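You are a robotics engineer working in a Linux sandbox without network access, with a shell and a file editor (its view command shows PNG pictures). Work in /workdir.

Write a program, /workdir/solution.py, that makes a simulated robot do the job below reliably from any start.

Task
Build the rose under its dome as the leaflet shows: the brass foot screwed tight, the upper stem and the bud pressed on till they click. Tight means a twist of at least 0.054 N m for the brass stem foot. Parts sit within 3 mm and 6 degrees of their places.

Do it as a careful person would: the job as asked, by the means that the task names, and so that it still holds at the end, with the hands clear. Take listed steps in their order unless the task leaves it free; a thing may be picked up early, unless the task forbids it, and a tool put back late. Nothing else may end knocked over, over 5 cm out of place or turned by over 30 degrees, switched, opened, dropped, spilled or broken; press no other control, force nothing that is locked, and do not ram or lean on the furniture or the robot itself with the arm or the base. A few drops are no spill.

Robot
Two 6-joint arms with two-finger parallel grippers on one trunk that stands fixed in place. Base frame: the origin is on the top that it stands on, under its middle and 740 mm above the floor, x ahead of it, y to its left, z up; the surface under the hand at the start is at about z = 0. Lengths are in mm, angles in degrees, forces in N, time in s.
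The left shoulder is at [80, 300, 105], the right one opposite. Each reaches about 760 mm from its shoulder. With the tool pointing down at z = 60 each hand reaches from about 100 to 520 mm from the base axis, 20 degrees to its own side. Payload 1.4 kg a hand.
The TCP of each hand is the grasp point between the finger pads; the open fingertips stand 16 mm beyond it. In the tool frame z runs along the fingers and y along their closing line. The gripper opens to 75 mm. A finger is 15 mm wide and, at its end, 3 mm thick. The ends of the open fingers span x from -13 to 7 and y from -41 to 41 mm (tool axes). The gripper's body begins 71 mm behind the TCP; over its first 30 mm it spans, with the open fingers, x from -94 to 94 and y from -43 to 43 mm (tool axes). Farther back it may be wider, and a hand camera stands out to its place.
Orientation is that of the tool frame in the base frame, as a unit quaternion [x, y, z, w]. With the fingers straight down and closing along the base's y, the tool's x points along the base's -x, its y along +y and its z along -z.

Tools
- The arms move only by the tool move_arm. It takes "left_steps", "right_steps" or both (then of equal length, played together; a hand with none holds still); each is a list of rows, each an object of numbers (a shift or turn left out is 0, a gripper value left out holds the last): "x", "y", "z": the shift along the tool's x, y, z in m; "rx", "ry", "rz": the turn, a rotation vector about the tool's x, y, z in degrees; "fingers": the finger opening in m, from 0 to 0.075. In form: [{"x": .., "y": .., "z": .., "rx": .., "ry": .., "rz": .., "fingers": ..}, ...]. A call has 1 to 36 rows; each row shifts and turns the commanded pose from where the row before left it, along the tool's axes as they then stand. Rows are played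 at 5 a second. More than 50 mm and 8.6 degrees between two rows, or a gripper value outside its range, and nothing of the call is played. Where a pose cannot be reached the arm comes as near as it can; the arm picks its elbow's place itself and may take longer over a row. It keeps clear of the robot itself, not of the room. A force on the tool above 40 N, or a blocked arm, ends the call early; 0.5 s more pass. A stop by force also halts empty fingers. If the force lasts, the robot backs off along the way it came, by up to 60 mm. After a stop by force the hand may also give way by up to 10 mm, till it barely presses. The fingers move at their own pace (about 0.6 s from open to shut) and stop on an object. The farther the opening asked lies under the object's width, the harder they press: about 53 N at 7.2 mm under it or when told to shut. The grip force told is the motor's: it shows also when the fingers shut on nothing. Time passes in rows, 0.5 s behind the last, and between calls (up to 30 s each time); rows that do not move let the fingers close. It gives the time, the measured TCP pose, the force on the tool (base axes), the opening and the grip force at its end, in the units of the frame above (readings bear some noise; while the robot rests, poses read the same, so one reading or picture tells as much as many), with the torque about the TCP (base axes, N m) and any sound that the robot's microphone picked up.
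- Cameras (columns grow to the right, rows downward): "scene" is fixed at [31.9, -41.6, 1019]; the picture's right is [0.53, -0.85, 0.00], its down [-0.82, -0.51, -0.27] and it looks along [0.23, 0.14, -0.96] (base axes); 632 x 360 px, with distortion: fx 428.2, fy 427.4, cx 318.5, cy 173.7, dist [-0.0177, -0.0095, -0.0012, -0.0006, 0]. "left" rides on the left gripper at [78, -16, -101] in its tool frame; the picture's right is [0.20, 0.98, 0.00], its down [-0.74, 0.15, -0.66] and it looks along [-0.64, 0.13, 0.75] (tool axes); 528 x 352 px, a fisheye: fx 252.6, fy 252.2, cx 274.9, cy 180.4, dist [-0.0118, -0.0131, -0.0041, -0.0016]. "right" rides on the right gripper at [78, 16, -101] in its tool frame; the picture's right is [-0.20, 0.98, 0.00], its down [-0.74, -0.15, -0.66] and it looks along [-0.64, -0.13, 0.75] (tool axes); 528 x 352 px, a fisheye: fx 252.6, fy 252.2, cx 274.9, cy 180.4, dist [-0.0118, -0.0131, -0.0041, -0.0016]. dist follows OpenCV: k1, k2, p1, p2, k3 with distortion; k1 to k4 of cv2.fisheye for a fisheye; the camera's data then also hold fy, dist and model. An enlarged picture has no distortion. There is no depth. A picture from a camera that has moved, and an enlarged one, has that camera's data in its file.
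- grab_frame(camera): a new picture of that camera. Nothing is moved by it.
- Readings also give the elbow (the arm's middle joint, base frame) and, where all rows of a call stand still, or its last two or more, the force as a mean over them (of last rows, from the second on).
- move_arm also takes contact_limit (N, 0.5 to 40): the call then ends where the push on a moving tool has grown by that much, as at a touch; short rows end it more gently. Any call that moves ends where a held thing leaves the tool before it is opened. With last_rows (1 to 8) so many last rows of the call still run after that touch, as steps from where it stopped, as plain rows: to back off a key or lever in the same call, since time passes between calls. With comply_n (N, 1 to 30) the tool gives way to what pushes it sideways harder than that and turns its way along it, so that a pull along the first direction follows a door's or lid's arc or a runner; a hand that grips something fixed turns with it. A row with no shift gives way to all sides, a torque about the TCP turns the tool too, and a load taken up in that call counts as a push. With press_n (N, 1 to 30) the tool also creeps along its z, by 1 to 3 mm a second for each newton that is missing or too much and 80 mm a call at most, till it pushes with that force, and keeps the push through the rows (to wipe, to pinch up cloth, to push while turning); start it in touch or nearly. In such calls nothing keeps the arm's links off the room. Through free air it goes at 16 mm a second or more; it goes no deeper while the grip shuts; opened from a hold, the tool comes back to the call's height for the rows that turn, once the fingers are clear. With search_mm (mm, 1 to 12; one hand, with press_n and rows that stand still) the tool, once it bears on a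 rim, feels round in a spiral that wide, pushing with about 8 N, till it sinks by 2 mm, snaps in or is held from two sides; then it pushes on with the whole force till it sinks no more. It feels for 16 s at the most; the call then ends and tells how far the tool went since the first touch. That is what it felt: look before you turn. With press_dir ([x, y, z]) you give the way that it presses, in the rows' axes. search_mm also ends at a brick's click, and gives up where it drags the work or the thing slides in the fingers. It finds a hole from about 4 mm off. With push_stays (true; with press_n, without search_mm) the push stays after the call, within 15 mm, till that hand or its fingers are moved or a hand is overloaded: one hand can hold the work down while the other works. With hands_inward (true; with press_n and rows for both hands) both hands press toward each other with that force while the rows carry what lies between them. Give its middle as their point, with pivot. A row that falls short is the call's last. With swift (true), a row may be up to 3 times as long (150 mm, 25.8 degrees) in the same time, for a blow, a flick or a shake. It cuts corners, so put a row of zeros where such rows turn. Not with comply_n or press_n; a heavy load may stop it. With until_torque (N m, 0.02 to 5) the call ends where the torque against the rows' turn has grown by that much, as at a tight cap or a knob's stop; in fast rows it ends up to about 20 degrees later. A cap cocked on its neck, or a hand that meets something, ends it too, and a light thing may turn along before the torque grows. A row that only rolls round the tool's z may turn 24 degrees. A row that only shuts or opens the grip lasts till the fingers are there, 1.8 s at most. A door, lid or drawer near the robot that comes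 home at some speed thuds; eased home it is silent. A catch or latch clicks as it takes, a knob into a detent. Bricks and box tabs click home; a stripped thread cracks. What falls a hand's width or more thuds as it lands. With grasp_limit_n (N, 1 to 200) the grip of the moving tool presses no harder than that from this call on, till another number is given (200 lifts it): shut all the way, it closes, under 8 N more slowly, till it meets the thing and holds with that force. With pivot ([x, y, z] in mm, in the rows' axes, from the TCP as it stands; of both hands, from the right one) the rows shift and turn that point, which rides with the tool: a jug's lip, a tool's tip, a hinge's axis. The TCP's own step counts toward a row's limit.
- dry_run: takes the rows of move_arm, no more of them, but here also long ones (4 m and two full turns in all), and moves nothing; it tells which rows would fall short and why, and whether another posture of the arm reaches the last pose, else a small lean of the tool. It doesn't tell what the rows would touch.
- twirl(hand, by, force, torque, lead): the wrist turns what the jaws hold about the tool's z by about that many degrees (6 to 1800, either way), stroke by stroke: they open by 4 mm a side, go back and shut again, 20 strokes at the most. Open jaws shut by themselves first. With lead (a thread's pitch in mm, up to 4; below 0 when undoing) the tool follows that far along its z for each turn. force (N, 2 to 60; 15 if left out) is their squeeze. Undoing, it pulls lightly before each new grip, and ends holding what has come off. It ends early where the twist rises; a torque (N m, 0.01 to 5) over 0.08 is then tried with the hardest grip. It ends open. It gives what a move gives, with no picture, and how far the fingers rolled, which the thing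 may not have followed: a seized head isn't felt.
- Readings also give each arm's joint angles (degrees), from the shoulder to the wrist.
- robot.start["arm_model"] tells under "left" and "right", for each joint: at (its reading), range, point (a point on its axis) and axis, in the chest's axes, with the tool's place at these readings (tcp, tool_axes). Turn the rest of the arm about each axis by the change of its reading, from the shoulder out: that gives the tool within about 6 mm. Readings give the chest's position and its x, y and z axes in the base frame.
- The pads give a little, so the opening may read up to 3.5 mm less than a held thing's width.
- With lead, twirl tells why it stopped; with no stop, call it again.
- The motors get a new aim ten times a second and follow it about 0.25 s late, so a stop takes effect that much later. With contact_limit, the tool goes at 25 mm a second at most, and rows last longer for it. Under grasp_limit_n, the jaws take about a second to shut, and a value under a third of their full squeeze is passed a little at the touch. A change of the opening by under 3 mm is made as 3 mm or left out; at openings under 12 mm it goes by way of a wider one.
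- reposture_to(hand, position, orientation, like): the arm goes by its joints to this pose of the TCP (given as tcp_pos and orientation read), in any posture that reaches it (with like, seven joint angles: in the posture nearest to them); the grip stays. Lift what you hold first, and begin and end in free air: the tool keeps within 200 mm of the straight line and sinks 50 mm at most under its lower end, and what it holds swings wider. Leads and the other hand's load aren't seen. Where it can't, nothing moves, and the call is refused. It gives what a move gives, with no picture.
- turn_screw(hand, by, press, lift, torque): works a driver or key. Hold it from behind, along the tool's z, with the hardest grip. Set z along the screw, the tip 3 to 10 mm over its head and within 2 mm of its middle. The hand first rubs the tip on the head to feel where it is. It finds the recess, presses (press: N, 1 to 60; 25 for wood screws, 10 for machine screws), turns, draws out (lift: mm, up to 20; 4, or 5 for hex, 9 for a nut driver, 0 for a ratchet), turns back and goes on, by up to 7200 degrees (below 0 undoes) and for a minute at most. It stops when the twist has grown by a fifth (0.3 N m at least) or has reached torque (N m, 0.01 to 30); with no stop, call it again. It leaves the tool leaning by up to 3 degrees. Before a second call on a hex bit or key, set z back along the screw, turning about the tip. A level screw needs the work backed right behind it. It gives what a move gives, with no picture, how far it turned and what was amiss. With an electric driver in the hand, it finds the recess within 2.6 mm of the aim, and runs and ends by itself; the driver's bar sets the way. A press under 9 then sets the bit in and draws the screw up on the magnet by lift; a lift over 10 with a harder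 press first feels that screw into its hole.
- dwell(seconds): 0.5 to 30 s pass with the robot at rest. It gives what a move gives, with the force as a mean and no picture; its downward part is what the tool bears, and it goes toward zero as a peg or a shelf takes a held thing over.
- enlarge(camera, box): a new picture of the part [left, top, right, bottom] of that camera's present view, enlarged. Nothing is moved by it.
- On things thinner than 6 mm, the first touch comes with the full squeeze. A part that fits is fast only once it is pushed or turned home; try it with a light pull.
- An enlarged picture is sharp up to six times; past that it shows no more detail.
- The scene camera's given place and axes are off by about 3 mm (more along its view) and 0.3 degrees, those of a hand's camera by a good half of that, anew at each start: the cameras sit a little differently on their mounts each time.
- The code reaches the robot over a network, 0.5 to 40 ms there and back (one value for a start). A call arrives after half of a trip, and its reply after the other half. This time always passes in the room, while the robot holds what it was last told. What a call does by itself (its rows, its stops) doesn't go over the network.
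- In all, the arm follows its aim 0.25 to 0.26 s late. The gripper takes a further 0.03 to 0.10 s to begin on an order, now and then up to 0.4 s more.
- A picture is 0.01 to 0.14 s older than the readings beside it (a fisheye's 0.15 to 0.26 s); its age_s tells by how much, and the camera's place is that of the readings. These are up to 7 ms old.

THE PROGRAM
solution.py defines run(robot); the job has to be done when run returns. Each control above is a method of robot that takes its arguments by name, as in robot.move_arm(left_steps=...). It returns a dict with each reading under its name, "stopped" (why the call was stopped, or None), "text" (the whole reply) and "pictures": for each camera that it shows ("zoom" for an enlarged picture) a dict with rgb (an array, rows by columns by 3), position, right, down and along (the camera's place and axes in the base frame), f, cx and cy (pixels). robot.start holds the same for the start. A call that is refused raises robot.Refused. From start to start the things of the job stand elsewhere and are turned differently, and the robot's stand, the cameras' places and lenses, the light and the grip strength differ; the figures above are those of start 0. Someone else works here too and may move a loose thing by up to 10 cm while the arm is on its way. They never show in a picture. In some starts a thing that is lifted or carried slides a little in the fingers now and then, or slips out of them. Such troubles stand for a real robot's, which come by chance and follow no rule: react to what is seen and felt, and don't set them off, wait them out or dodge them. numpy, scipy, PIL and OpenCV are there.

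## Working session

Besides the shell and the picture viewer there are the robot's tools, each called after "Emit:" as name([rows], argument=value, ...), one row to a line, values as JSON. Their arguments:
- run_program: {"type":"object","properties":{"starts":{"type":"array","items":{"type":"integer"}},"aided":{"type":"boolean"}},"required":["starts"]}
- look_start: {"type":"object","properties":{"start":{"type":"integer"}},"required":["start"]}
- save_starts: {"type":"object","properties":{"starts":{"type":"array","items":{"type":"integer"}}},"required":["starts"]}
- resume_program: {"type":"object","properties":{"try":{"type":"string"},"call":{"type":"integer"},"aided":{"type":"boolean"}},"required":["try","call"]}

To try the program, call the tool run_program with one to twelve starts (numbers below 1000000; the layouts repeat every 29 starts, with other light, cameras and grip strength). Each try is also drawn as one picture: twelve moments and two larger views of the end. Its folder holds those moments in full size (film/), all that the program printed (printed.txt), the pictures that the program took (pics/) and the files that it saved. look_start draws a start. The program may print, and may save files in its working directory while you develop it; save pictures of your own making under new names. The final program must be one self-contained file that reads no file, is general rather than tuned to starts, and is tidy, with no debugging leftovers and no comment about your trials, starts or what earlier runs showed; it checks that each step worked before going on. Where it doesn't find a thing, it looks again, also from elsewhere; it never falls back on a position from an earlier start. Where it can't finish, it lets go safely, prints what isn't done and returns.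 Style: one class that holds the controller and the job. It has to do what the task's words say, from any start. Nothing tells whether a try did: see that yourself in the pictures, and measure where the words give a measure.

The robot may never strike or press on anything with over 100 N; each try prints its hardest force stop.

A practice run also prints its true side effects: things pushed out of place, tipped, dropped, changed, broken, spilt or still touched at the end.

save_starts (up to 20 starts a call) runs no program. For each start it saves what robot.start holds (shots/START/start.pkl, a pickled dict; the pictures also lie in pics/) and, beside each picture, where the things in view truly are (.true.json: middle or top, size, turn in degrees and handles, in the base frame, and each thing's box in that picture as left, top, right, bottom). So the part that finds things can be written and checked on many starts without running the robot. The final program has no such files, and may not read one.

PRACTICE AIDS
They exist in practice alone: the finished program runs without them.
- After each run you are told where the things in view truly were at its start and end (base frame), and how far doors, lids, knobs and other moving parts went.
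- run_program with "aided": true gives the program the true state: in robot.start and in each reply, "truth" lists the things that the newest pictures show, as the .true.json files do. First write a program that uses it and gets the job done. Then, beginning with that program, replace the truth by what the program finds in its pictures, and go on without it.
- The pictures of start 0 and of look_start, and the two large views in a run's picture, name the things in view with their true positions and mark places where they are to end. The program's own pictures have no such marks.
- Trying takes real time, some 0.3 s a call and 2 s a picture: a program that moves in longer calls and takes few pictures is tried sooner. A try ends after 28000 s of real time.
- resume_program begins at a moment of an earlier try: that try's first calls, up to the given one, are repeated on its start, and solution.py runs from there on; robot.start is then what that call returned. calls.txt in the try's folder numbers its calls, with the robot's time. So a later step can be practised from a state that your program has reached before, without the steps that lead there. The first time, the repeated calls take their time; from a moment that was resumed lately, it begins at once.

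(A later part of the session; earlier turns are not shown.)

```bash
cd /workdir; cat src/h_handle.py src/i_job.py
```

```text
    # ---- Taking and placing ----

    def pick(self, hand, name, grip, grasp, standoffs=(STANDOFF, 10)):
        """Closes in on a part by sight and grips it; grasp is the tool's pose in the part's frame."""
        self.grip(hand, grip.opening)
        self.go_to(hand, backed(self.things[name] @ grasp, standoffs[0]))
        for standoff, reach in zip(standoffs, (10, 4, 3)):
            if standoff < standoffs[0]:
                self.slide(hand, backed(self.things[name] @ grasp, standoff), 5)
            self.measure(hand, name, reach, covariance(reach, reach / 2 if self.held[OTHER[hand]] else 1.5, 2, 4))
        self.settle(hand, backed(self.things[name] @ grasp, 5), weights=(1.2, 1.2, 0.8, 0.5, 0.5, 0.15))
        self.close_on(hand, name, grip, self.things[name] @ grasp)

    def close_on(self, hand, name, grip, tool):
        """Goes the last bit to a tool pose and grips the part there."""
        self.settle(hand, tool, weights=(1.2, 1.2, 1.2, 0.5, 0.5, 0.15), tries=4, learn=False)
        width = self.grip(hand, 0, grip.force)
        self.note('gripped', name, hand, width, 'miss', self.tool(hand)[:3, 3] - tool[:3, 3])  # dev
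        if not -4.5 < width - grip.width < 7:
            self.grip(hand, grip.opening)
            raise RuntimeError('the fingers missed the %s' % PARTS[name].title)
        T = self.things.pop(name)
        rest, axis = np.eye(4), T[:3, :3] @ [0, 0, PARTS[name].middle]
        if tilt_of(T) > 45 and not self.held[OTHER[hand]]:
            lowest = (PARTS[name].patches @ T[2, :3]).min()
            rest = pose(T[:3, :3], [-axis[0], -axis[1], -lowest])
        taken = inverse(self.tool(hand)) @ T
        self.held[hand] = SimpleNamespace(name=name, pose=taken, taken=taken, grip=grip, rest=rest, worn=0)

    def lift(self, plan):
        """Takes a part up."""
        hand = plan.hand
        self.note('lift', plan.name, hand, 'tilt', plan.tilt, 'score', plan.score, 'direct', plan.direct)  # dev
        self.lookout(OTHER[hand])
        self.pick(hand, plan.name, plan.grip, plan.grasp)
        self.slide(hand, shifted(self.tool(hand), LIFT * UP), 5)
        self.measure_load(hand, hand)

    def open_up(self, hand):
        """Lets the load go where it is."""
        load = self.held[hand]
        if not self.held[OTHER[hand]]:
            self.things[load.name] = self.tool(hand) @ load.pose
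        self.held[hand] = None
        self.relax(hand)
        self.grip(hand, load.grip.release, 8)

    def let_go(self, hand):
        self.open_up(hand)
        self.slide(hand, backed(self.tool(hand), 8), 2, learn=False)
        self.slide(hand, backed(self.tool(hand), STANDOFF - 8), 5)

    def hand_over(self, giver):
        """Passes a part that is held by its lower end to the other hand, which takes its top."""
        taker, load = OTHER[giver], self.held[giver]
        load.worn += 1
        self.lookout(taker)
        giving, grasp = self.plan_meeting(giver)
        self.go_to(giver, giving)
        self.measure_load(giver, giver)
        self.things[load.name] = self.tool(giver) @ load.pose
        self.pick(taker, load.name, PARTS[load.name].above, grasp, (70, STANDOFF, 10))
        self.let_go(giver)
        self.measure_load(taker, taker)

    def tool_for(self, hand, T, spun):
        """The tool pose that puts the load at T, turned about its axis as near as can be to the tool pose spun."""
        grasp = self.held[hand].pose
        R = spun[:3, :3] @ grasp[:3, :3]
        return pose(swing(R[:, 2], T[:3, 2]) @ R, T[:3, 3]) @ inverse(grasp)

    def seat(self, name, above=0.):
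        return self.things['plinth'] @ pose(None, [0, 0, PARTS[name].seat + above])

    def offset(self, hand, target):
        """Where the load is, counted from a target pose."""
        return (self.tool(hand) @ self.held[hand].pose - target)[:3, 3]

    def round_rose(self, hand):
        """Whether the hand holds the dome, and that stands round the rose."""
        aside, height = np.split(self.offset(hand, self.seat('dome')), [2])
        return self.held[hand].name == 'dome' and norm(aside) < 25 and height < PARTS['dome'].entry

    def nudge(self, hand, T, spun, push=0.):
        """Takes one small step that brings the load toward the pose T."""
        q = self.trim(hand, self.tool_for(hand, T, spun), self.held[hand].pose[:3, 3], (2, 2, 1.2, 0.7, 0.7, 0.1))[1]
        self.follow(hand, np.linspace(self.joints(hand), q, 4)[1:], learn=False, push=push)

    def lower(self, hand, target, spun, stop, patience):
        """Lowers the load in small steps, and pecks round where it catches; gives the height that is left."""
        height, stuck, aside = self.offset(hand, target)[2], 0, np.zeros(3)
        for _ in range(40 + int(max(height - 25, 0) / 2)):
            if height < stop or stuck >= (patience if height > stop + 2 else min(patience, 3)):
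                break
            if not stuck:
                caught = self.offset(hand, target) * [1, 1, 0]
            if stuck > 1 and height > stop + 2:
                aside = caught / 2 + 0.75 * np.sqrt(stuck - 1) * turn(2, 137.5 * stuck)[:, 0]
                self.nudge(hand, shifted(target, (height + 1.5) * UP + aside), spun)
            self.nudge(hand, shifted(target, max(height - 2.5, stop - 1) * UP + aside), spun, min(stuck, 2))
            now = self.offset(hand, target)[2]
            self.note('  down', stuck, self.offset(hand, target), 'ft', self.readings[hand + '_ft_force'])  # dev
            height, stuck = min(height, now), 0 if height - now > 0.7 else stuck + 1
        return height

    def park(self, hand):
        """Puts the load down on a free spot of the board, upright if it is held by its top."""
        load = self.held[hand]
        if self.round_rose(hand):
            self.lower(hand, self.seat('dome'), self.tool(hand), 1, 2)
            return self.let_go(hand)
        self.lookout(OTHER[hand])
        target = self.plan_parking(hand)
        spun = target @ inverse(load.pose)
        self.go_to(hand, shifted(spun, 25 * UP))
        if load.worn < 5:
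            self.measure_load(hand, hand)
        goal = self.tool_for(hand, target, spun)
        self.slide(hand, shifted(goal, 8 * UP), 4)
        self.settle(hand, shifted(goal, 5 * UP), load.pose[:3, 3], (0.4, 0.4, 0.5, 0.7, 0.7, 0.1))
        target[:2, 3] += self.offset(hand, target)[:2]
        self.lower(hand, target, spun, -4, 2)
        self.let_go(hand)
        R = self.things[load.name][:3, :3]
        self.things[load.name] = pose(swing(R[:, 2], target[:3, 2]) @ R, target[:3, 3])
        self.parked.add(load.name)
        self.measure(hand, load.name, 6, covariance(4, 1.5, 1, 5))

    def align(self, hand, eye, spun, above, tolerance):
        """Brings the load over its seat by sight."""
        load = self.held[hand]
        weights, point = np.array([1, 1, 0.27, 0.4, 0.4, 0.07]) / tolerance, load.pose[:3, 3]
        for _ in range(4):
            self.measure_plinth(eye, [self.measure_load(hand, eye, 0.5)])
            goal, point = self.tool_for(hand, self.seat(load.name, above), spun), load.pose[:3, 3]
            self.note('offset', load.name, self.offset(hand, self.seat(load.name)), tilt_of(self.tool(hand) @ load.pose))  # dev
            if self.trim(hand, goal, point, weights)[0] < 1:
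                return
            if norm(goal[:3, 3] - self.tool(hand)[:3, 3]) > 14:
                self.slide(hand, goal, 4)
            self.settle(hand, goal, point, 1.35 * weights)

    def press(self, hand):
        """Pushes the load down with a growing force; tells whether it clicked."""
        self.relax(hand)
        q, unloaded, clicks, force = self.joints(hand), self.aim[hand] - self.biased[hand], self.clicks, 4
        with suppress(RuntimeError):
            while force < 38 and self.clicks == clicks:
                self.play(hand, [unloaded + self.bias(hand, q, force + more) for more in (1, 2, 3, 4, 4, 4)])
                force += 4
                self.note('  press', force, self.readings[hand + '_ft_force'], self.clicks - clicks)  # dev
            self.play(hand, [unloaded + self.bias(hand, q, less) for less in np.linspace(force, 0, 8)])
        return self.clicks > clicks

    def mount_load(self, hand, spun):
        """Carries the load over its seat, lowers it, presses it home if it has to click, and lets go."""
        load = self.held[hand]
        name, shape = load.name, PARTS[load.name]
        eye = OTHER[hand] if name == 'dome' else hand
        load.worn += 1
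        if self.round_rose(hand):
            spun = self.tool(hand)
        else:
            over = self.tool_for(hand, self.seat(name, shape.entry + 16), spun)
            if norm(self.offset(hand, self.seat(name))[:2]) < 15:
                self.slide(hand, shifted(self.tool(hand), (over - self.tool(hand))[2, 3] * UP), 4, learn=False)
            else:
                self.lookout(OTHER[hand])
            self.go_to(hand, over)
        if name == 'dome':
            self.look_at(eye, apply(self.seat(name), 125 * UP), (260, 330), (10, 40))
            for above in (shape.entry + 4, 100, 50):
                if above < self.offset(hand, self.seat(name))[2] + 15:
                    self.align(hand, eye, spun, above, 2.5)
        self.align(hand, eye, spun, *((14, 1.1) if name == 'dome' else (shape.entry + 5, 0.67)))
        clicks = self.clicks
        height = self.lower(hand, self.seat(name), spun, shape.stop, 6 if name == 'dome' else 12)
        self.note('lowered', name, height)  # dev
        if height > shape.stop + 2:
            raise RuntimeError('the %s does not go down to its seat' % shape.title)
        if name in CLICKING:
            if self.clicks == clicks and not self.press(hand):
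                raise RuntimeError('the %s did not click' % shape.title)
            self.built.append(name)
        if self.held[hand]:
            self.let_go(hand)
        if name in self.built:
            return self.set_plinth(self.things['plinth'])
        self.check_seat(eye, name)

    def seat_offset(self, eye, name):
        """Looks at a part on the plinth; gives its pose counted from its seat."""
        self.measure_plinth(eye)
        T = inverse(self.seat(name)) @ self.things.get(name, self.seat(name))
        self.things[name] = self.seat(name, np.clip(T[2, 3], 0, 4)) @ pose(swing(T[:3, 2], UP) @ T[:3, :3])
        self.measure(eye, name, 6, covariance(6 if name == 'dome' else 1.2, 4, 2.5, 8))
        return inverse(self.seat(name)) @ self.things[name]

    def check_seat(self, eye, name):
        """Counts a part as built once it is seen on its seat, the dome from two sides; in doubt it looks again."""
        shape, needed = PARTS[name], 1 + (name == 'dome')
        for again in (False, True, True):
            self.find('plinth')
            if again:
                self.lookout(OTHER[eye])
                self.look_at(eye, self.seat(name, shape.middle)[:3, 3], np.array([150, 220]) + 1.2 * shape.middle,
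                             (15, 45), [self.joints(eye)])
            with suppress(RuntimeError):
                T = self.seat_offset(eye, name)
                self.note('seated', name, T[:3, 3], tilt_of(T))  # dev
                needed -= norm(T[:2, 3]) < 4.5 and abs(T[2, 3]) < SEATED[name][0] and tilt_of(T) < SEATED[name][1]
            if not needed:
                self.built.append(name)
                return self.set_plinth(self.things['plinth'])
        raise RuntimeError('the %s does not sit right' % shape.title)

    # ---- Screwing ----

    def swing_round(self, hand, tilt, start, end, height, sink=0., **options):
        """Turns the tool about the foot's axis from one spin to another."""
        t = np.linspace(0, 1, 3 + int(abs(end - start) / 6.5))[1:]
        grasps = grasp_pose(PARTS['foot'].grip, tilt, start + (end - start) * t)
        path = self.solve(hand, self.seat('foot') @ pose(None, (height - sink * t)[:, None] * UP) @ grasps)
        if self.joint_margin(hand, path).min() < -1:
            raise RuntimeError('out of reach for the %s arm' % hand)
        self.follow(hand, path, **options)

    def spin_of(self, hand, near):
        """How the tool is turned about the foot's axis."""
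        across = (inverse(self.seat('foot')) @ self.tool(hand))[:3, 1]
        return near + (heading_of(across) + 90 - near) % 360 - 180

    def stroke(self, hand, tilt, spin, end, height, idle):
        """Turns the gripped foot clockwise, near its seat bit by bit; tells whether the twist rose and stayed up.

        idle gathers the twist that is read while the foot runs free. The push keeps the plinth from turning."""
        firm = 0
        while firm == 1 or (not firm and spin > end):
            step = 3 if firm else min(spin - end, 18 if height < 0.9 else 360)
            self.swing_round(hand, tilt, spin, spin - step, height, step / 360, learn=False, push=10)
            spin, height, twist = spin - step, height - step / 360, self.readings[hand + '_moment'][2]
            self.note('  turn', spin, twist, np.median(idle), self.opening(hand))  # dev
            firm = (firm + 1) * (twist > np.median(idle) + NIP)
            if height > 0.9 or twist < np.median(idle) + NIP / 2:
                idle.append(twist)
        return firm > 1

    def screw(self):
        """Turns the foot home stroke by stroke, till it is felt to be tight and seen to be down."""
        hand, tilt, low, high = self.plan_screwing()
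        self.note('screwing', hand, tilt, low, high)  # dev
        grip, idle, tight = copy(PARTS['foot'].grip), [0.07], False
        grasp = grasp_pose(grip, tilt, high)
        self.lookout(OTHER[hand])
        self.grip(hand, grip.opening)
        self.go_to(hand, backed(self.seat('foot') @ grasp, STANDOFF))
        for stroke in range(30):
            height = self.seat_height(hand)
            self.note('stroke', stroke, 'height', height, 'tight', tight, idle[-1])  # dev
            if tight and height < 1.8:
                self.tight = True
                return self.slide(hand, backed(self.tool(hand), STANDOFF), 4)
            if stroke:
                self.swing_round(hand, tilt, self.spin_of(hand, (low + high) / 2), high, height)
            else:
                self.slide(hand, backed(self.seat('foot', height) @ grasp, 5), 4)
            self.measure_plinth(hand)
            self.things['foot'] = self.seat('foot', height)
            grip.force += 2 * (stroke > 13)
            try:
                self.close_on(hand, 'foot', grip, self.things['foot'] @ grasp)
                tight = self.stroke(hand, tilt, high, low, height, idle)
            finally:
                self.set_plinth(self.things['plinth'])
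                if self.held[hand]:
                    self.open_up(hand)
        raise RuntimeError('the foot did not come tight')

    def seat_height(self, hand):
        """How far the foot stands above its seat."""
        self.built.remove('foot')
        try:
            return self.seat_offset(hand, 'foot')[2, 3]
        finally:
            self.built.append('foot')

    # ---- The job ----

    def retract(self, hand):
        """From the start pose back and up, away from whatever stands ahead."""
        self.anchor(hand)
        x, y, z = self.tool(hand)[:3, 3]
        back = pose(DOWNWARD, [max(x - 55, min(x, 230)), y, min(z + 25, 155)])
        up = pose(turn(1, -25) @ DOWNWARD, [np.clip(x - 95, 245, 270), y, 235])
        for goal, stride in ((back, 15), (up, 25)):
            count = 2 + int(norm(goal[:3, 3] - self.tool(hand)[:3, 3]) / stride)
            self.follow(hand, np.linspace(self.joints(hand), self.solve(hand, goal), count)[1:], 30)

    def withdraw(self):
        """After trouble: empty fingers draw back out of tight places, and a load is lifted clear."""
        if all(self.held.values()):
            self.let_go(next(hand for hand in HANDS if self.held[hand].grip is PARTS[self.held[hand].name].below))
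        for hand in sorted(HANDS, key=lambda hand: bool(self.held[hand])):
            load = self.held[hand]
            if load:
                self.things.pop(load.name, None)
            elif self.readings[hand + '_gripper_force'] > 2:
                self.grip(hand, self.opening(hand) + 8, 8)
            for _ in range(3):
                if self.clearance(hand, self.joints(hand)[None])[0] < 10:
                    goal = shifted(self.tool(hand), 15 * UP) if load else backed(self.tool(hand), 15)
                    with suppress(RuntimeError):
                        self.slide(hand, goal, 4, learn=False)

    def fetch(self, name):
        """Takes a part up, or first a loose thing that is in its way."""
        self.find(name)
        T = self.things[name]
        plan = self.plan_pick(name, T)
        if plan.score <= 0 or (name in self.parked and not plan.direct):
            for other in set(ORDER) & set(self.things) - {name, *self.built}:
                if self.plan_pick(name, T, [other]).worth > plan.worth + 20:
                    aside = self.plan_pick(other, self.things[other])
                    if aside.score > 0:
                        return self.lift(aside)
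        if plan.score < -16:
            raise RuntimeError('the %s cannot be reached' % PARTS[name].title)
        self.lift(plan)

    def advance(self, name):
        """Takes the next step toward having a part on its seat, from whatever state the work is in."""
        hand = next((hand for hand in HANDS if self.held[hand]), None)
        load = hand and self.held[hand]
        self.find('plinth')
        if not load or load.name != 'dome':
            self.find('dome')
        if not load:
            return self.screw() if name in self.built else self.fetch(name)
        if load.name == name and load.worn < 3:
            if load.grip is PARTS[name].below:
                return self.hand_over(hand)
            score, spun = self.rate_seat(hand, name, inverse(load.pose))
            if load.grip is PARTS[name].grip and tilt_of(load.rest) < 45 and score > 0:
                return self.mount_load(hand, spun)
        load.worn += 1
        self.park(hand)

    def is_done(self, name):
        return name in self.built and (self.tight or name != 'foot')

    def persist(self, step, done=None, troubles=10):
        """Repeats a step till its aim is met, or else till it has run through."""
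        for _ in range(40):
            try:
                if done and done():
                    return
                step()
                if not done:
                    return
            except Exception as trouble:
                self.note('TROUBLE', trouble if type(trouble) is RuntimeError else traceback.format_exc(), level=0)  # dev
                troubles -= 1
                if not troubles:
                    raise
                with suppress(RuntimeError):
                    self.withdraw()
        raise RuntimeError('the work makes no headway')

    def finish(self):
        """Puts down what is still held and takes the hands away."""
        for hand in HANDS:
            with suppress(RuntimeError):
                self.persist(lambda: self.held[hand] and self.park(hand), troubles=3)
        for hand in sorted(HANDS, key=lambda hand: -self.tool(hand)[2, 3]):
            with suppress(RuntimeError):
                self.persist(lambda: self.lookout(hand), troubles=3)

    def run(self):
        try:
            for hand in HANDS:
                self.persist(lambda: self.retract(hand))
            self.persist(self.survey)
            for name in ORDER:
                self.checkpoint(name)  # dev
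                self.persist(self.refresh)
                self.persist(lambda: self.advance(name), lambda: self.is_done(name))
        except Exception as trouble:
            missing = ', '.join(PARTS[name].title for name in ORDER if not self.is_done(name))
            print('Stopped, because %s. Not done: %s.' % (trouble, missing))
        self.finish()
        self.note('END', self.built, level=0)  # dev


def run(robot):
    RoseBuilder(robot).run()
```

```bash
cd /workdir; cat src/e_look.py src/f_find.py; cat dev.py; cat lab.py | head -80
```

```text
    # ---- Pictures ----

    def picture_mount(self, hand, picture):
        """The camera's pose in the tool, as the picture gives it."""
        R = Rotation.from_matrix(np.c_[picture['right'], picture['down'], picture['along']]).as_matrix()
        return inverse(forward(hand, self.read[hand])) @ pose(R, picture['position'])

    @staticmethod
    def picture_view(picture, camera):
        """A picture with its camera's data, and a mask of what is free to be used."""
        image = cv2.GaussianBlur(np.sqrt(np.asarray(picture['rgb'], np.float32)), (0, 0), 0.8)
        view = SimpleNamespace(image=image, free=np.zeros(image.shape[:2], np.float32), edges=None, paints=None,
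                               pose=camera, f=picture['f'], centre=np.array([picture['cx'], picture['cy']]), dist=None)
        view.free[3:-3, 3:-3] = 1
        if picture.get('model') == 'fisheye':
            view.dist, (v, u) = np.array(picture['dist']), np.indices(view.free.shape)
            view.free[(v > 265) | (np.hypot(u - view.centre[0], v - view.centre[1]) > view.f)] = 0
        return view

    def camera(self, hand, links, errors):
        """The true pose of a hand's camera."""
        tool = self.base_pose(hand, errors) @ forward(hand, links + self.deviation(hand, links, errors))
        return tool @ self.mount[hand] @ pose(rotation(errors[9:12]), errors[6:9])

    def come_to_rest(self, hand):
        for _ in range(4):
            before = self.read[hand]
            if self.resting[hand]:
                return
            self.call('dwell', seconds=0.5)
            self.resting[hand] = abs(self.read[hand] - before).max() < 0.15

    def aimed_lens(self, hand):
        self.lens[hand].pose = self.camera(hand, self.links(hand), self.errors[hand])
        return self.lens[hand]

    def in_sight(self, hand, point):
        lens = self.aimed_lens(hand)
        return visible(lens, project(lens, point[None]))[0]

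    def take(self, hand, point=None, radius=None, masked=True):
        """A picture by the hand's camera: the whole of it, or enlarged round a point."""
        self.come_to_rest(hand)
        lens, links = self.aimed_lens(hand), self.links(hand)
        distance = np.inf if point is None else norm(point - lens.pose[:3, 3])
        if point is None:
            picture = self.call('grab_frame', camera=hand)['pictures'][hand]
        else:
            half = max(36, lens.f * np.arctan(radius / distance))
            low, high = np.maximum(lens.centre - lens.f, 0), np.minimum(lens.centre + lens.f, lens.free.shape[::-1])
            middle = np.clip(project(lens, point), low + 30, high - 30)
            box = np.r_[np.maximum(middle - half, low), np.minimum(middle + half, high)]
            picture = self.call('enlarge', camera=hand, box=[int(v) for v in box])['pictures']['zoom']
        view = self.picture_view(picture, lens.pose)
        view.hand, view.links = hand, links
        if masked:
            mask_fingers(view, self.tool(hand), self.opening(hand))
            self.mask_arm(view, OTHER[hand], distance)
        return view

    def mask_arm(self, view, hand, within):
        """Masks what of an arm is within that distance of the camera."""
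        mask_fingers(view, self.tool(hand), self.opening(hand), within)
        centres, radii, _ = self.spheres(hand, self.joints(hand), self.opening(hand), None)
        for centre, radius in zip(centres, radii):
            if radius and norm(centre - view.pose[:3, 3]) < within:
                cover(view, centre + ring(radius, 0, 12) @ swing(UP, centre - view.pose[:3, 3]).T)

    def glance(self, hand):
        """Takes a wide picture and keeps it for the search."""
        self.glances.append(self.take(hand))
        return self.glances[-1]

    def close_up(self, hand, name, T, reach):
        shape = PARTS[name]
        view = self.take(hand, apply(T, [0, 0, shape.middle]), np.hypot(shape.radius, shape.middle) + reach)
        read_colours(view, {other: U for other, U in self.things.items() if other != name})
        return view

    def viewpoints(self, hand, point, distance, elevation, count=2000):
        """Joint angles of free poses from which the camera sees the point beyond the fingertips."""
        u = self.random.uniform(size=(7, count))
        R = (turn(2, heading_of(point - arm_base(hand)) + 50 * u[0] - 25) @ turn(1, 10 - 75 * u[1])
             @ turn(0, 60 * u[2] - 30) @ DOWNWARD @ turn(2, 200 * u[3] - 100))
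        ray = unit(np.c_[0.5 * u[4] - 0.25, -0.22 - 0.25 * u[5], np.ones(count)]) @ self.mount[hand][:3, :3].T
        seen = self.mount[hand][:3, 3] + ray * (distance[0] + (distance[1] - distance[0]) * u[6])[:, None]
        poses = pose(R, point - (R @ seen[..., None])[..., 0])
        steep = 90 - angle_between((R @ ray[..., None])[..., 0], -UP)
        q, gap = self.room(hand, poses[(steep > elevation[0]) & (steep < elevation[1])], margin=5)
        return q[gap > 15]

    def look_at(self, hand, point, distance, elevation=(25, 80), unlike=()):
        """Moves to a near viewpoint with a clear view, or to one whose joint angles differ most from those given."""
        for stretch in (1, 1.3, 1.7, 2.2):
            q = self.viewpoints(hand, point, np.array(distance) * stretch, elevation)
            if len(q) > 5:
                cost = norm((q - self.joints(hand)) * LEVERS)
                if len(unlike):
                    cost = 0.02 * cost - norm((q[:, None] - np.array(unlike)) * [2, 1.5, 1.5, 1, 1, 0.6]).min(1)
                eyes = (self.tool(hand, q) @ self.mount[hand])[:, None, :3, 3]
                sight = point + (eyes - point) * np.linspace(0.25, 1, 10)[:, None]
                others = [name for name, T in self.things.items() if norm(T[:2, 3] - point[:2]) > 10]
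                cost += 40 * np.maximum(20 - self.thing_distances(sight, others).min(1), 0)
                return self.travel(hand, q[np.argsort(cost)[:4]])
        raise RuntimeError('no viewpoint for the %s hand' % hand)

    def lookout(self, hand, q=HOME):
        """Goes to one of the high postures from which the camera overlooks the table."""
        if abs(self.read[hand] - q).max() > 3:
            self.travel(hand, [q + self.deviation(hand, q, self.errors[hand])])

    # ---- Calibration ----

    def measure_mount(self, hand):
        """Finds the camera's place on the hand from the outline of the open fingers."""
        self.grip(hand, 75)
        for q in (HOME, *LOOKOUTS):
            self.lookout(hand, q)
            view = self.take(hand, apply(self.tool(hand), [0, 0, 4]), 52, masked=False)
            fit = locate(view, FINGERS, [self.tool(hand)], covariance(2.5, 2.5, 0.15, 0.15), 6)
            self.show(view, [(FINGERS, fit.pose)], 'fingers %.2f' % fit.quality)  # dev
            if fit.quality > 0.6:
                self.mount[hand] = inverse(fit.pose) @ view.pose
                break
        self.grip(hand, 30)

    def sight_plinth(self, hand, guess, reach):
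        """Fits the plinth in an enlarged picture; tells whether it is there. The survey calibrates with each fit."""
        view = self.take(hand, apply(guess, [0, 0, 20]), 72 + reach)
        self.mask_built(view, guess)
        eye, ray, guesses = view.pose[:3, 3], guess[:3, 3] - view.pose[:3, 3], []
        for slip in (0, -2.5, 2.5, -5, 5, -7.5, 7.5) if reach > 15 and self.ceiling else (0,):
            R = rotation(slip * unit(np.cross(ray, UP)))
            guesses.append(pose(R.T, eye + ray * ray[2] / min((R @ ray)[2], ray[2] / 2)))
        fit = locate(view, PARTS['plinth'], guesses, covariance(15, 15, 4 if len(guesses) > 1 else 1), reach, keep=4)
        self.show(view, [(PARTS['plinth'], fit.pose)], 'plinth %.2f' % fit.quality)  # dev
        if fit.quality < 0.43 or fit.shown < 0.5:
            return False
        self.set_plinth(fit.pose)
        if self.ceiling:
            spot, misfit = self.sightings[-1].spot if self.sightings else 0, self.misfit
            self.sightings.append(SimpleNamespace(hand=hand, links=view.links, spot=spot,
                                                  seen=inverse(view.pose) @ fit.pose))
            self.calibrate()
            if self.misfit > misfit + 15 and len(self.sightings) > 1:
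                self.sightings[-1].spot += 1
                self.calibrate()
        return True

    def calibrate(self):
        """Finds joint offsets, camera mounts and bending such that all sightings show a level plinth on its spots."""
        spots, groups = self.sightings[-1].spot + 1, []
        for hand in HANDS:
            own = [(s.links, s.seen, s.spot) for s in self.sightings if s.hand == hand]
            if own:
                groups.append((hand, *map(np.array, zip(*own))))

        def misses(x):
            errors = dict(zip(HANDS, USUAL_ERRORS + x[:40].reshape(2, 20) * ERROR_SPREAD))
            places = np.c_[x[40:].reshape(-1, 2), np.full(spots, BOARD_TOP + 20)]
            out = [x[:40]]
            for hand, links, seen, spot in groups:
                T = self.camera(hand, links, errors[hand]) @ seen
                noise = 0.2 + norm(seen[:, :3, 3])[:, None] / 700
                out.append(((T[:, :3, 3] + 20 * T[:, :3, 2] - places[spot]) / noise).ravel())
                out.append((np.degrees(T[:, :2, 2]) / 0.2).ravel())
            return np.concatenate(out)

        start = least_squares(misses, np.r_[np.zeros(40), np.tile(self.things['plinth'][:2, 3], spots)], max_nfev=4)
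        found = least_squares(misses, start.x, loss='soft_l1', f_scale=2, ftol=1e-4)
        self.note('calibration', len(self.sightings), 'spots', spots, 'cost', found.cost, 'max', abs(found.fun[40:]).max(), found.x[3:6] * 2.5, found.x[23:26] * 2.5, found.x[-2:], level=2)  # dev
        self.errors, self.misfit = dict(zip(HANDS, USUAL_ERRORS + found.x[:40].reshape(2, 20) * ERROR_SPREAD)), found.cost
        self.base = {hand: self.base_pose(hand, self.errors[hand]) for hand in HANDS}
        self.set_plinth(pose(None, [*found.x[-2:], BOARD_TOP]))
        for view in self.glances:
            view.pose = self.camera(view.hand, view.links, self.errors[view.hand])

    def study_plinth(self, hand, distance):
        """Looks at the plinth from two postures that differ most from those before."""
        self.lookout(OTHER[hand])
        sighted = 0
        for _ in range(5):
            known = [s.links for s in self.sightings if s.hand == hand]
            self.look_at(hand, apply(self.things['plinth'], [0, 0, 20]), distance, unlike=known)
            reach = 25 if len(known) < 4 else 10
            sighted += self.sight_plinth(hand, self.things['plinth'], reach) or self.seek_plinth(hand)
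            if sighted > 1 and len(known) > 2:
                return

    # ---- Measuring ----

    def set_plinth(self, T):
        for name in ['plinth', *self.built]:
            self.things[name] = T @ pose(None, [0, 0, PARTS[name].seat])

    def mask_built(self, view, T):
        for name in self.built:
            if name != 'dome':
                mask_part(view, name, T @ pose(None, [0, 0, PARTS[name].seat]))

    def lose(self, name):
        """Gives up the belief in a thing's place."""
        self.things.pop(name, None)
        raise RuntimeError('the %s is not where it was' % PARTS[name].title)

    def standing(self, name, T):
        """The pose upright on the floor, if a part seems to stand there; else None."""
        middle = apply(T, [0, 0, PARTS[name].middle])
        floor = self.floor_height(middle + ring(3.5, 0, 8)).max()
        if any(self.held.values()) or self.thing_distances(middle * [1, 1, 0] + 15 * UP, {'plinth'} - {name}) < 0:
            return None
        if tilt_of(T) < {'leaf': 3, 'moss': 6}.get(name, 11) and abs(T[2, 3] - floor) < 13:
            return pose(swing(T[:3, 2], UP) @ T[:3, :3], [*middle[:2], floor])
        return None

    def measure(self, hand, name, reach, spread):
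        """Fits a part once more from where the hand is."""
        T = self.things[name]
        view, prior = self.close_up(hand, name, T, reach + 5), self.standing(name, T)
        if prior is not None:
            spread = covariance(reach, 1.2, 0.6, 4)
        fit = fit_part(view, name, T, T if prior is None else prior, spread, reach)
        self.report('measure', name, view, fit, T)  # dev
        if fit is None:
            self.lose(name)
        self.things[name] = fit.pose

    def measure_load(self, hand, eye, slack=1.):
        """Fits the part in a hand, in a picture by this or the other hand; gives the picture."""
        load = self.held[hand]
        middle, gripped = PARTS[load.name].middle * UP, load.grip.height * UP
        self.come_to_rest(hand)
        for slack in (slack, 3):
            tool = self.tool(hand)
            view = self.close_up(eye, load.name, tool @ load.pose, 10 + 4 * slack)
            sizes = [2.5, 1, 2.5, 1.5, 5, 1.5] if eye == hand else [6, 6, 6, 4, 7, 4]
            A = np.kron(np.eye(2), tool[:3, :3]) * sizes * slack
            A[:3, 3:] = np.radians(np.cross(A[3:, 3:].T, apply(tool @ load.taken, middle) - apply(tool @ load.taken, gripped))).T
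            fit = fit_part(view, load.name, tool @ load.pose, tool @ load.taken, A @ A.T, 2 + 2.4 * sizes[0] * slack)
            self.report('load', load.name, view, fit, tool @ load.pose)  # dev
            if fit:
                load.pose = inverse(tool) @ fit.pose
                if norm(apply(load.pose, gripped) - apply(load.taken, gripped)) > 4 or angle_between(load.pose[:3, 2], load.taken[:3, 2]) > 8:
                    load.taken = load.pose
                return view
        load.worn += 1
        self.grip(hand, 0, load.grip.force)
        raise RuntimeError('the %s is not seen in the hand' % PARTS[load.name].title)

    def measure_plinth(self, hand, close=(), reach=6):
        """Fits the plinth with what is built on it, past the part in the hand."""
        shape, T, load = assembly(self.built), self.things['plinth'], self.held[hand]
        views = [self.take(hand, apply(T, [0, 0, 25]), 72 + reach), *close]
        for view in views if load else ():
            mask_part(view, load.name, self.tool(hand) @ load.pose)
            view.edges = None
        level, spread = pose(None, T[:3, 3]), covariance(reach, 3, 0.4)
        fit = locate(views[0], shape, [level], spread, reach)
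        self.note('base', fit.quality, fit.shown, fit.pose[:3, 3] - T[:3, 3])  # dev
        if fit.quality < 0.3:
            self.show(views[0], [(shape, fit.pose)], 'nobase %.2f' % fit.quality)  # dev
            self.lose('plinth')
        fit = refine(views, shape, fit.pose, shifted(level, fit.pose[:3, 3] - T[:3, 3]), spread, (4, 2.5, 1.5, 1))
        for view in views: self.show(view, [(shape, fit.pose)], 'base %.2f' % fit.quality)  # dev
        self.set_plinth(fit.pose)

    # ---- Finding things ----

    def survey(self):
        """Calibrates both arms, and finds the furniture and all things."""
        if self.board is None:
            for hand in HANDS:
                self.lookout(OTHER[hand])
< truncated lines 275-371 >
... place = self.unexplained(views)
            if place is None:
                return
            self.inspect(place)
            for view in views:
                cover(view, np.r_[ring(22, 5), ring(22, 25)] + [*place, 0])

    def seek(self, hand, name):
        """Looks for a thing from where the hand is; tells whether it is known then."""
        if name in LOOSE:
            self.seek_parts([self.take(hand)])
            return name in self.things
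        return self.seek_dome(hand) if name == 'dome' else self.seek_plinth(hand)

    def find(self, name):
        """Looks for a thing that isn't known: from where the hands are, from the lookouts, and all over from near."""
        if name in self.things or any(self.seek(hand, name) for hand in HANDS):
            return
        ceiling = self.ceiling
        self.ceiling = max(ceiling, ABOVE_PARTS if name in LOOSE else ABOVE_DOME if name == 'dome' else 170)
        try:
            for q, hand in product((HOME, *LOOKOUTS), HANDS):
                self.lookout(OTHER[hand])
                self.lookout(hand, q)
                if self.seek(hand, name):
                    return
            self.false_places = []
            for y, x in product((0, 150, 300, 450, -150, -300, -450), (180, 320, 460)):
                hand = HANDS[y < 0]
                self.lookout(OTHER[hand])
                with suppress(RuntimeError):
                    self.look_at(hand, np.array([x, y, 20.]), (240, 320), (40, 85))
                if self.seek(hand, name):
                    return
        finally:
            self.ceiling = ceiling
        raise RuntimeError('the %s was not found' % PARTS[name].title)

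    def refresh(self):
        """Brings both hands home and looks whether a part has turned up at a new place."""
        for hand in HANDS:
            self.lookout(hand)
        self.seek_parts([self.take(hand) for hand in HANDS])

    def watch(self, eye):
        """A resting hand checks that dome and plinth stand where they were seen."""
        middles = {name: apply(self.things[name], [0, 0, PARTS[name].middle]) for name in ('plinth', 'dome')
                   if name in self.things and name not in self.built}
        middles = {name: middle for name, middle in middles.items() if self.in_sight(eye, middle)}
        if self.ceiling > ABOVE_PARTS or self.held[eye] or not middles:
            return
        points = np.array(list(middles.values()))
        view = self.take(eye, points.mean(0), norm(points[0] - points[-1]) / 2 + 100)
        load = self.held[OTHER[eye]]
        if load and load.name != 'dome':
            mask_part(view, load.name, self.tool(OTHER[eye]) @ load.pose)
        for name in middles:
            T = self.things[name]
            if name == 'plinth':
                self.mask_built(view, T)
            fit = locate(view, PARTS[name], [T], covariance(4, 2, 0.5), 6, T, 1)
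            self.note('watch', eye, name, fit.quality, fit.shown, fit.pose[:3, 3] - T[:3, 3], level=2)  # dev
            if fit.quality < 0.35 and fit.shown > 0.6:
                self.show(view, [(PARTS[name], fit.pose)], 'watch %.2f' % fit.quality)  # dev
                if self.seek(eye, name) and norm(self.things[name][:3, 3] - T[:3, 3]) > 12:
                    raise RuntimeError('the %s has been moved' % PARTS[name].title)


# ======== development only ========
import pickle, time, sys, traceback, os
np.set_printoptions(precision=2, suppress=True, linewidth=220)
NAMES = {'round plinth':'plinth','moss ring':'moss','brass stem foot':'foot','leaf trio':'leaf','upper stem':'stem','petal cup':'cup','inner bud':'bud','clear dome':'dome'}
LOG = open('dev.log','w'); COUNT=[0,0]; CALLS=[]
def note(self,*a,level=1):
    s='%3d %5.0f '%(COUNT[0],self.readings.get('clock',0))+' '.join('%.2f'%x if isinstance(x,(float,np.floating)) else str(x) for x in a)
    LOG.write((' ' if level>1 else '')+s+'\n'); LOG.flush()
    if level<1: print(s[:110])
def show(self,view,items=(),label=''):
    im=np.clip(view.image**2*np.where(view.free>0.99,1,.6)[...,None],0,255); im=np.clip(im*min(3,150/np.percentile(im,70)),0,255).astype(np.uint8).copy()
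    for shape,T in items:
        try: _,uv,_,rim=outline(view,shape,T,3)
        except Exception: continue
        for (u,v),r in zip(uv,rim):
            if abs(u)<1e4 and abs(v)<1e4: cv2.circle(im,(int(round(u)),int(round(v))),0,(0,255,255) if r else (255,0,255),-1)
    cv2.putText(im,label,(4,im.shape[0]-8),0,.55,(255,255,0),1); COUNT[1]+=1
    cv2.imwrite('v%04d_%03d_%s.jpg'%(COUNT[0],COUNT[1],label.split(' ')[0]),im[...,::-1],[1,88])
def report(self,what,name,view,fit,T):
    U=T if fit is None else fit.pose
    self.show(view,[(PARTS[name],U)],'%s-%s %s'%(what.split(' ')[0],name,'none' if fit is None else '%.2f %.2f'%(fit.quality,getattr(fit,'likeness',0))))
    self.note(what,name,view.hand,*(['NONE',T[:3,3]] if fit is None else ['q',fit.quality,'like',float(getattr(fit,'likeness',0)),'shown',float(fit.shown),U[:3,3],'tilt',float(tilt_of(U)),'shift',U[:3,3]-T[:3,3],'turn',float(angle_between(U[:3,2],T[:3,2]))]))
RoseBuilder.note=note; RoseBuilder.show=show; RoseBuilder.report=report
_call=RoseBuilder.call
def call(self,tool,**k):
    COUNT[0]+=1; r=_call(self,tool,**k)
    if 'truth' in r or 'truth' in self.readings:
        self.truth={**getattr(self,'truth',{}),**{NAMES.get(t['name'],t['name']):t for t in r.get('truth',[])}}
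    extra=[l for l in r['text'].split('\n') if l and l.split(':')[0] not in self.readings and not l.startswith(('clock','chest','truth','left joints','right joints')) and 'times; it has' not in l]
    if extra and tool not in('grab_frame','enlarge'): self.note('TEXT',tool,' | '.join(extra)[:400])
    return r
RoseBuilder.call=call
_take=RoseBuilder.take
def take(self,*a,**k):
    v=_take(self,*a,**k); v.call=COUNT[0]; v.tool=self.tool(v.hand); v.opening=self.opening(v.hand)
    pickle.dump(dict({a:b for a,b in vars(v).items() if a not in('image','free','edges','paints')},things=dict(self.things),held=dict(self.held),built=list(self.built),board=self.board,truth=getattr(self,'truth',None),errors=self.errors[v.hand]),open('view%04d.pk'%COUNT[0],'wb'))
    return v
RoseBuilder.take=take
def checkpoint(self,name):
    st={a:([] if a=='glances' else b) for a,b in vars(self).items() if a!='robot'}; pickle.dump((COUNT[0],st),open('cp_%s.pk'%name,'wb')); self.note('checkpoint',name,COUNT[0])
RoseBuilder.checkpoint=checkpoint
def restore(robot,path):
    n,st=pickle.load(open(path,'rb')); pm,pv=RoseBuilder.picture_mount,RoseBuilder.__dict__['picture_view']
    RoseBuilder.picture_mount=RoseBuilder.picture_view=lambda *a:None
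    b=RoseBuilder(SimpleNamespace(start={**st['readings'],'pictures':dict(left=0,right=0)})); RoseBuilder.picture_mount,RoseBuilder.picture_view=pm,pv
    vars(b).update(st); b.robot=robot; COUNT[0]=n; return b
def true_things(self):
    out={}
    for n,t in self.truth.items():
        c=np.array(t['centre'],float)
        if n in PARTS: out[n]=pose(None,[c[0],c[1],round(t['foot_top_z'][0]/9)*9.]) if t['tilt']<45 else None
        if n=='rose dome board': self.board=pose(turn(2,t['yaw']+90),[c[0],c[1],0])
        if n=='rose dome leaflet': self.leaflet=leaflet_pose(pose(turn(2,t['yaw']+90),[c[0]-96,c[1],0]))
    return out
RoseBuilder.true_things=true_things
MOVES=[]
_follow=RoseBuilder.follow
def follow(self,hand,path,*a,**k):
    dirs=self.lead(hand,path)[1]; q0=self.links(hand); r=_follow(self,hand,path,*a,**k)
    J=jacobian(hand,self.read[hand]); tq=J[:3].T@np.array(self.readings[hand+'_ft_force'])*.057296+J[3:].T@np.array(self.readings[hand+'_moment'])
    MOVES.append(dict(hand=hand,call=COUNT[0],goal=self.as_read(hand,np.array(path[-1])),q0=q0,links=self.links(hand),read=self.read[hand],aim=self.aim[hand],dirs=dirs,tq=tq,n=len(path),bias=self.biased[hand],drag=self.drag[hand],kw=k,held=self.held[hand] and self.held[hand].name))
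    return r
RoseBuilder.follow=follow
def tr(b,*ns): return ' '.join('%s %s z%s yaw %s tilt %s;'%(n,b.truth[n]['centre'],b.truth[n]['foot_top_z'],b.truth[n]['yaw'],b.truth[n]['tilt']) for n in ns)
def fresh(b):
    n=RoseBuilder.picture_mount,RoseBuilder.__dict__['picture_view']; RoseBuilder.picture_mount=RoseBuilder.picture_view=lambda *a:None
    c=RoseBuilder(SimpleNamespace(start={**b.readings,'pictures':dict(left=0,right=0)})); RoseBuilder.picture_mount,RoseBuilder.picture_view=n
    b.drag,b.doubt=c.drag,c.doubt
    for h in HANDS: b.anchor(h)
def warm(b,h,n=8):
    for k in range(n): b.follow(h,np.linspace(b.joints(h),b.joints(h)+(-1)**k*np.array([1,-1,-1,1,1,1.]),3)[1:])
    print(b.drag[h].T)
# offline helpers: the program's source plus loaders for saved views
import sys,os,json,glob,builtins
sys.path.insert(0,'/workdir'); import build
_src=build.source().replace("open('dev.log','w')","open('/workdir/tmp/dev.log','w')"); exec(compile(_src,'solution','exec'))
from PIL import Image
def rundir(n,s=None): return sorted(glob.glob('/workdir/runs/%03d_start%s'%(n,'*' if s is None else s)))[0]
def views(d,kind=None,calls=None):
    out=[]; pics=[(f,json.load(open(f))) for f in sorted(glob.glob(d+'/pics/*.json'),key=lambda f:int(os.path.basename(f).split('_')[0])) if 'true' not in f and not os.path.basename(f).startswith('000')]
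    for f in sorted(glob.glob(d+'/view*.pk')):
        v=pickle.load(open(f,'rb'))
        while pics:
            pf,c=pics.pop(0)
            if abs(c['f']-v['f'])<1e-6 and abs(c['cx']-v['centre'][0])<1e-6: break
        if kind and (v['dist'] is None)!=(kind=='zoom') or calls is not None and v['call'] not in calls: continue
        c['rgb']=np.array(Image.open(pf.replace('.json','.png')).convert('RGB')); w=RoseBuilder.picture_view(c,v['pose']); vars(w).update(v); w.rgb=c['rgb']; w.file=pf
        mask_fingers(w,w.tool,w.opening); out.append(w)
    return out
def overlay(view,items=(),sc=1,gain=True):
    im=view.image**2 if not hasattr(view,'rgb') else view.rgb.astype(float); im=np.clip(im*(min(3,150/np.percentile(im,70)) if gain else 1),0,255).astype(np.uint8); im=cv2.resize(im,None,fx=sc,fy=sc,interpolation=cv2.INTER_CUBIC)
    for shape,T in items:
        _,uv,_,rim=outline(view,shape,T,3/sc**.5)
        for (u,v),r in zip((uv+.5)*sc-.5,rim):
            if abs(u)<1e4 and abs(v)<1e4: cv2.circle(im,(int(round(u)),int(round(v))),0,(0,255,255) if r else (255,0,255),-1)
    return im
def tile(ims,cols,w,out='/workdir/tmp/m1.png',labels=None):
    ims=[cv2.resize(i,(w,int(w*i.shape[0]/i.shape[1])),interpolation=cv2.INTER_AREA) for i in ims]; ims=[np.dstack([i]*3) if i.ndim==2 else i for i in ims]; H=max(i.shape[0] for i in ims); M=np.zeros((H*-(-len(ims)//cols),w*cols,3),np.uint8)
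    for k,i in enumerate(ims):
        i=i.astype(np.uint8).copy()
        if labels: cv2.putText(i,str(labels[k]),(3,14),0,.5,(255,255,0),1)
        M[k//cols*H:k//cols*H+i.shape[0],k%cols*w:(k%cols+1)*w]=i
    Image.fromarray(M).save(out)
def tagged(n,name):
    d=rundir(n); tags=pickle.load(open(d+'/tags.pk','rb')); return [v for v in views(d,'zoom') if tags.get(v.call)==name]
def triangulate(vs,px):
    A=np.zeros((3,3));b=np.zeros(3)
    for v,p in zip(vs,px):
        if p is None: continue
        d=v.pose[:3,:3]@unit(np.r_[(np.array(p)-v.centre)/v.f,1]); P=np.eye(3)-np.outer(d,d); A+=P; b+=P@v.pose[:3,3]
    return np.linalg.solve(A,b)
def rectify(v,T,R,h0,h1,sc=10,top=None,step=5):
    e=apply(inverse(T),v.pose[:3,3]); side=unit(np.cross([0,0,1],e))
    r,h=np.meshgrid(np.arange(-R,R,1/sc),np.arange(h1,h0,-1/sc))
    P=r[...,None]*side+h[...,None]*UP if top is None else np.dstack([r,h,0*r+top])
    im=sample(overlay(v),project(v,P@T[:3,:3].T+T[:3,3])).copy(); g=im.copy()
    for x in range(-int(R)//step*step,int(R)+1,step): cv2.line(g,(int((x+R)*sc),0),(int((x+R)*sc),9999),(255,255,255),1); cv2.putText(im,str(x),(int((x+R)*sc),30),0,.4,(255,255,0),1)
    for y in range(int(h0)//step*step,int(h1)+1,step): cv2.line(g,(0,int((h1-y)*sc)),(9999,int((h1-y)*sc)),(255,255,255),1); cv2.putText(im,str(y),(0,int((h1-y)*sc)),0,.4,(255,255,0),1)
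    return cv2.addWeighted(im,.75,g,.25,0)
def joint(vs,Ts,mk,par,free,widths=(4,3,2,1.5,1,1,.8),spread=None):
    """per-view poses (prior: the given ones) + shape parameters"""
    par=dict(par); Ts=list(Ts); P=[T.copy() for T in Ts]; n=len(vs); p0=dict(par)
    for w in widths:
        sh=solid(mk(par)); H=np.zeros((6*n+len(free),)*2); g=np.zeros(len(H)); qs=[]
        for i,v in enumerate(vs):
            T=Ts[i]; mid=apply(T,[0,0,sh.middle]); pts,px,ac,rim=outline(v,sh,T,2); s=visible(v,px); pts,px,ac=pts[s],px[s],ac[s]
            sl=np.stack([((project(v,pts+.01*e)-px)*ac).sum(1)/.01 for e in np.eye(3)],1); J=np.zeros((len(px),len(H))); J[:,6*i:6*i+6]=np.c_[sl,np.radians(np.cross(pts-mid,sl))]
            loc=apply(inverse(T),pts); rh=np.c_[np.hypot(loc[:,0],loc[:,1]),loc[:,2]]; pr=sh.profile; d=np.diff(pr,axis=0)
            t=np.clip(((rh[:,None]-pr[:-1])*d).sum(-1)/((d*d).sum(-1)+1e-9),0,1); k=norm(pr[:-1]+t[...,None]*d-rh[:,None]).argmin(1); t=t[np.arange(len(k)),k][:,None]
            for j,f in enumerate(free):
                dp=(np.array(mk({**par,f:par[f]+.01}),float)-pr)/.01; m=dp[k]*(1-t)+dp[k+1]*t
                J[:,6*n+j]=((np.c_[unit(loc[:,:2])*m[:,:1],m[:,1]]@T[:3,:3].T)*sl).sum(1)
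            off,st=edges_near(v.image,px,ac,int(2.5*w+2)); m=st*np.exp(-.5*(off/w)**2); tot=m.sum(1); wt=tot/(tot+.15)*np.minimum(tot,1)/(1.5*max(w,1))**2
            H+=J.T@(J*wt[:,None]); g+=J.T@(wt*(m*off).sum(1)/(tot+1e-9)); F=inverse(covariance(1,1,.5) if spread is None else spread); qs.append(m.max(1).mean())
            H[6*i:6*i+6,6*i:6*i+6]+=F*4; g[6*i:6*i+6]+=4*F@np.r_[apply(P[i],[0,0,sh.middle])-mid,rotvec(P[i][:3,:3]@T[:3,:3].T)]
        for j,f in enumerate(free): H[6*n+j,6*n+j]+=1; g[6*n+j]+=p0[f]-par[f]
        x=np.linalg.solve(H,g); c=np.array([0,0,sh.middle])
        for i in range(n):
            R=rotation(x[6*i+3:6*i+6])@Ts[i][:3,:3]; Ts[i]=pose(R,apply(Ts[i],c)+x[6*i:6*i+3]-R@c)
        for j,f in enumerate(free): par[f]+=x[6*n+j]
        M=axis_pose(np.mean([T[:3,2] for T in Ts],0),np.mean([T[:3,3] for T in Ts],0)); P=[pose(swing(T[:3,2],M[:3,2])@T[:3,:3],M[:3,3]) for T in Ts]
    print('q',np.array(qs),' '.join('%s=%.2f'%(f,par[f]) for f in free)); print('mean',M[:3,3],M[:3,2],'scatter',np.std([T[:3,3] for T in Ts],0))
    return Ts,par

S39=(29,31,32,33,35,36,37,39,40,41,42,43)
def tagged39(s,name):
    d=rundir(39,s); tags=pickle.load(open(d+'/tags.pk','rb')); return [v for v in views(d,'zoom',[c for c,t in tags.items() if t==name])]
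def load39(s,far=False):
    """builder with the new calibration + all views re-posed"""
    d=rundir(39,s); f=d+'/cp_cal.pk'; b=restore(None,f if os.path.exists(f) and not far else d+'/cp_far.pk'); tags=pickle.load(open(d+'/tags.pk','rb'))
    r=pickle.load(open('/workdir/shots/%d/start.pkl'%(s-29),'rb')); keep=b.readings; b.readings=r; b.first={h:b.joint_readings(h) for h in HANDS}; b.readings=keep
    for g in pickle.load(open('/workdir/tmp/G.pk','rb')):
```

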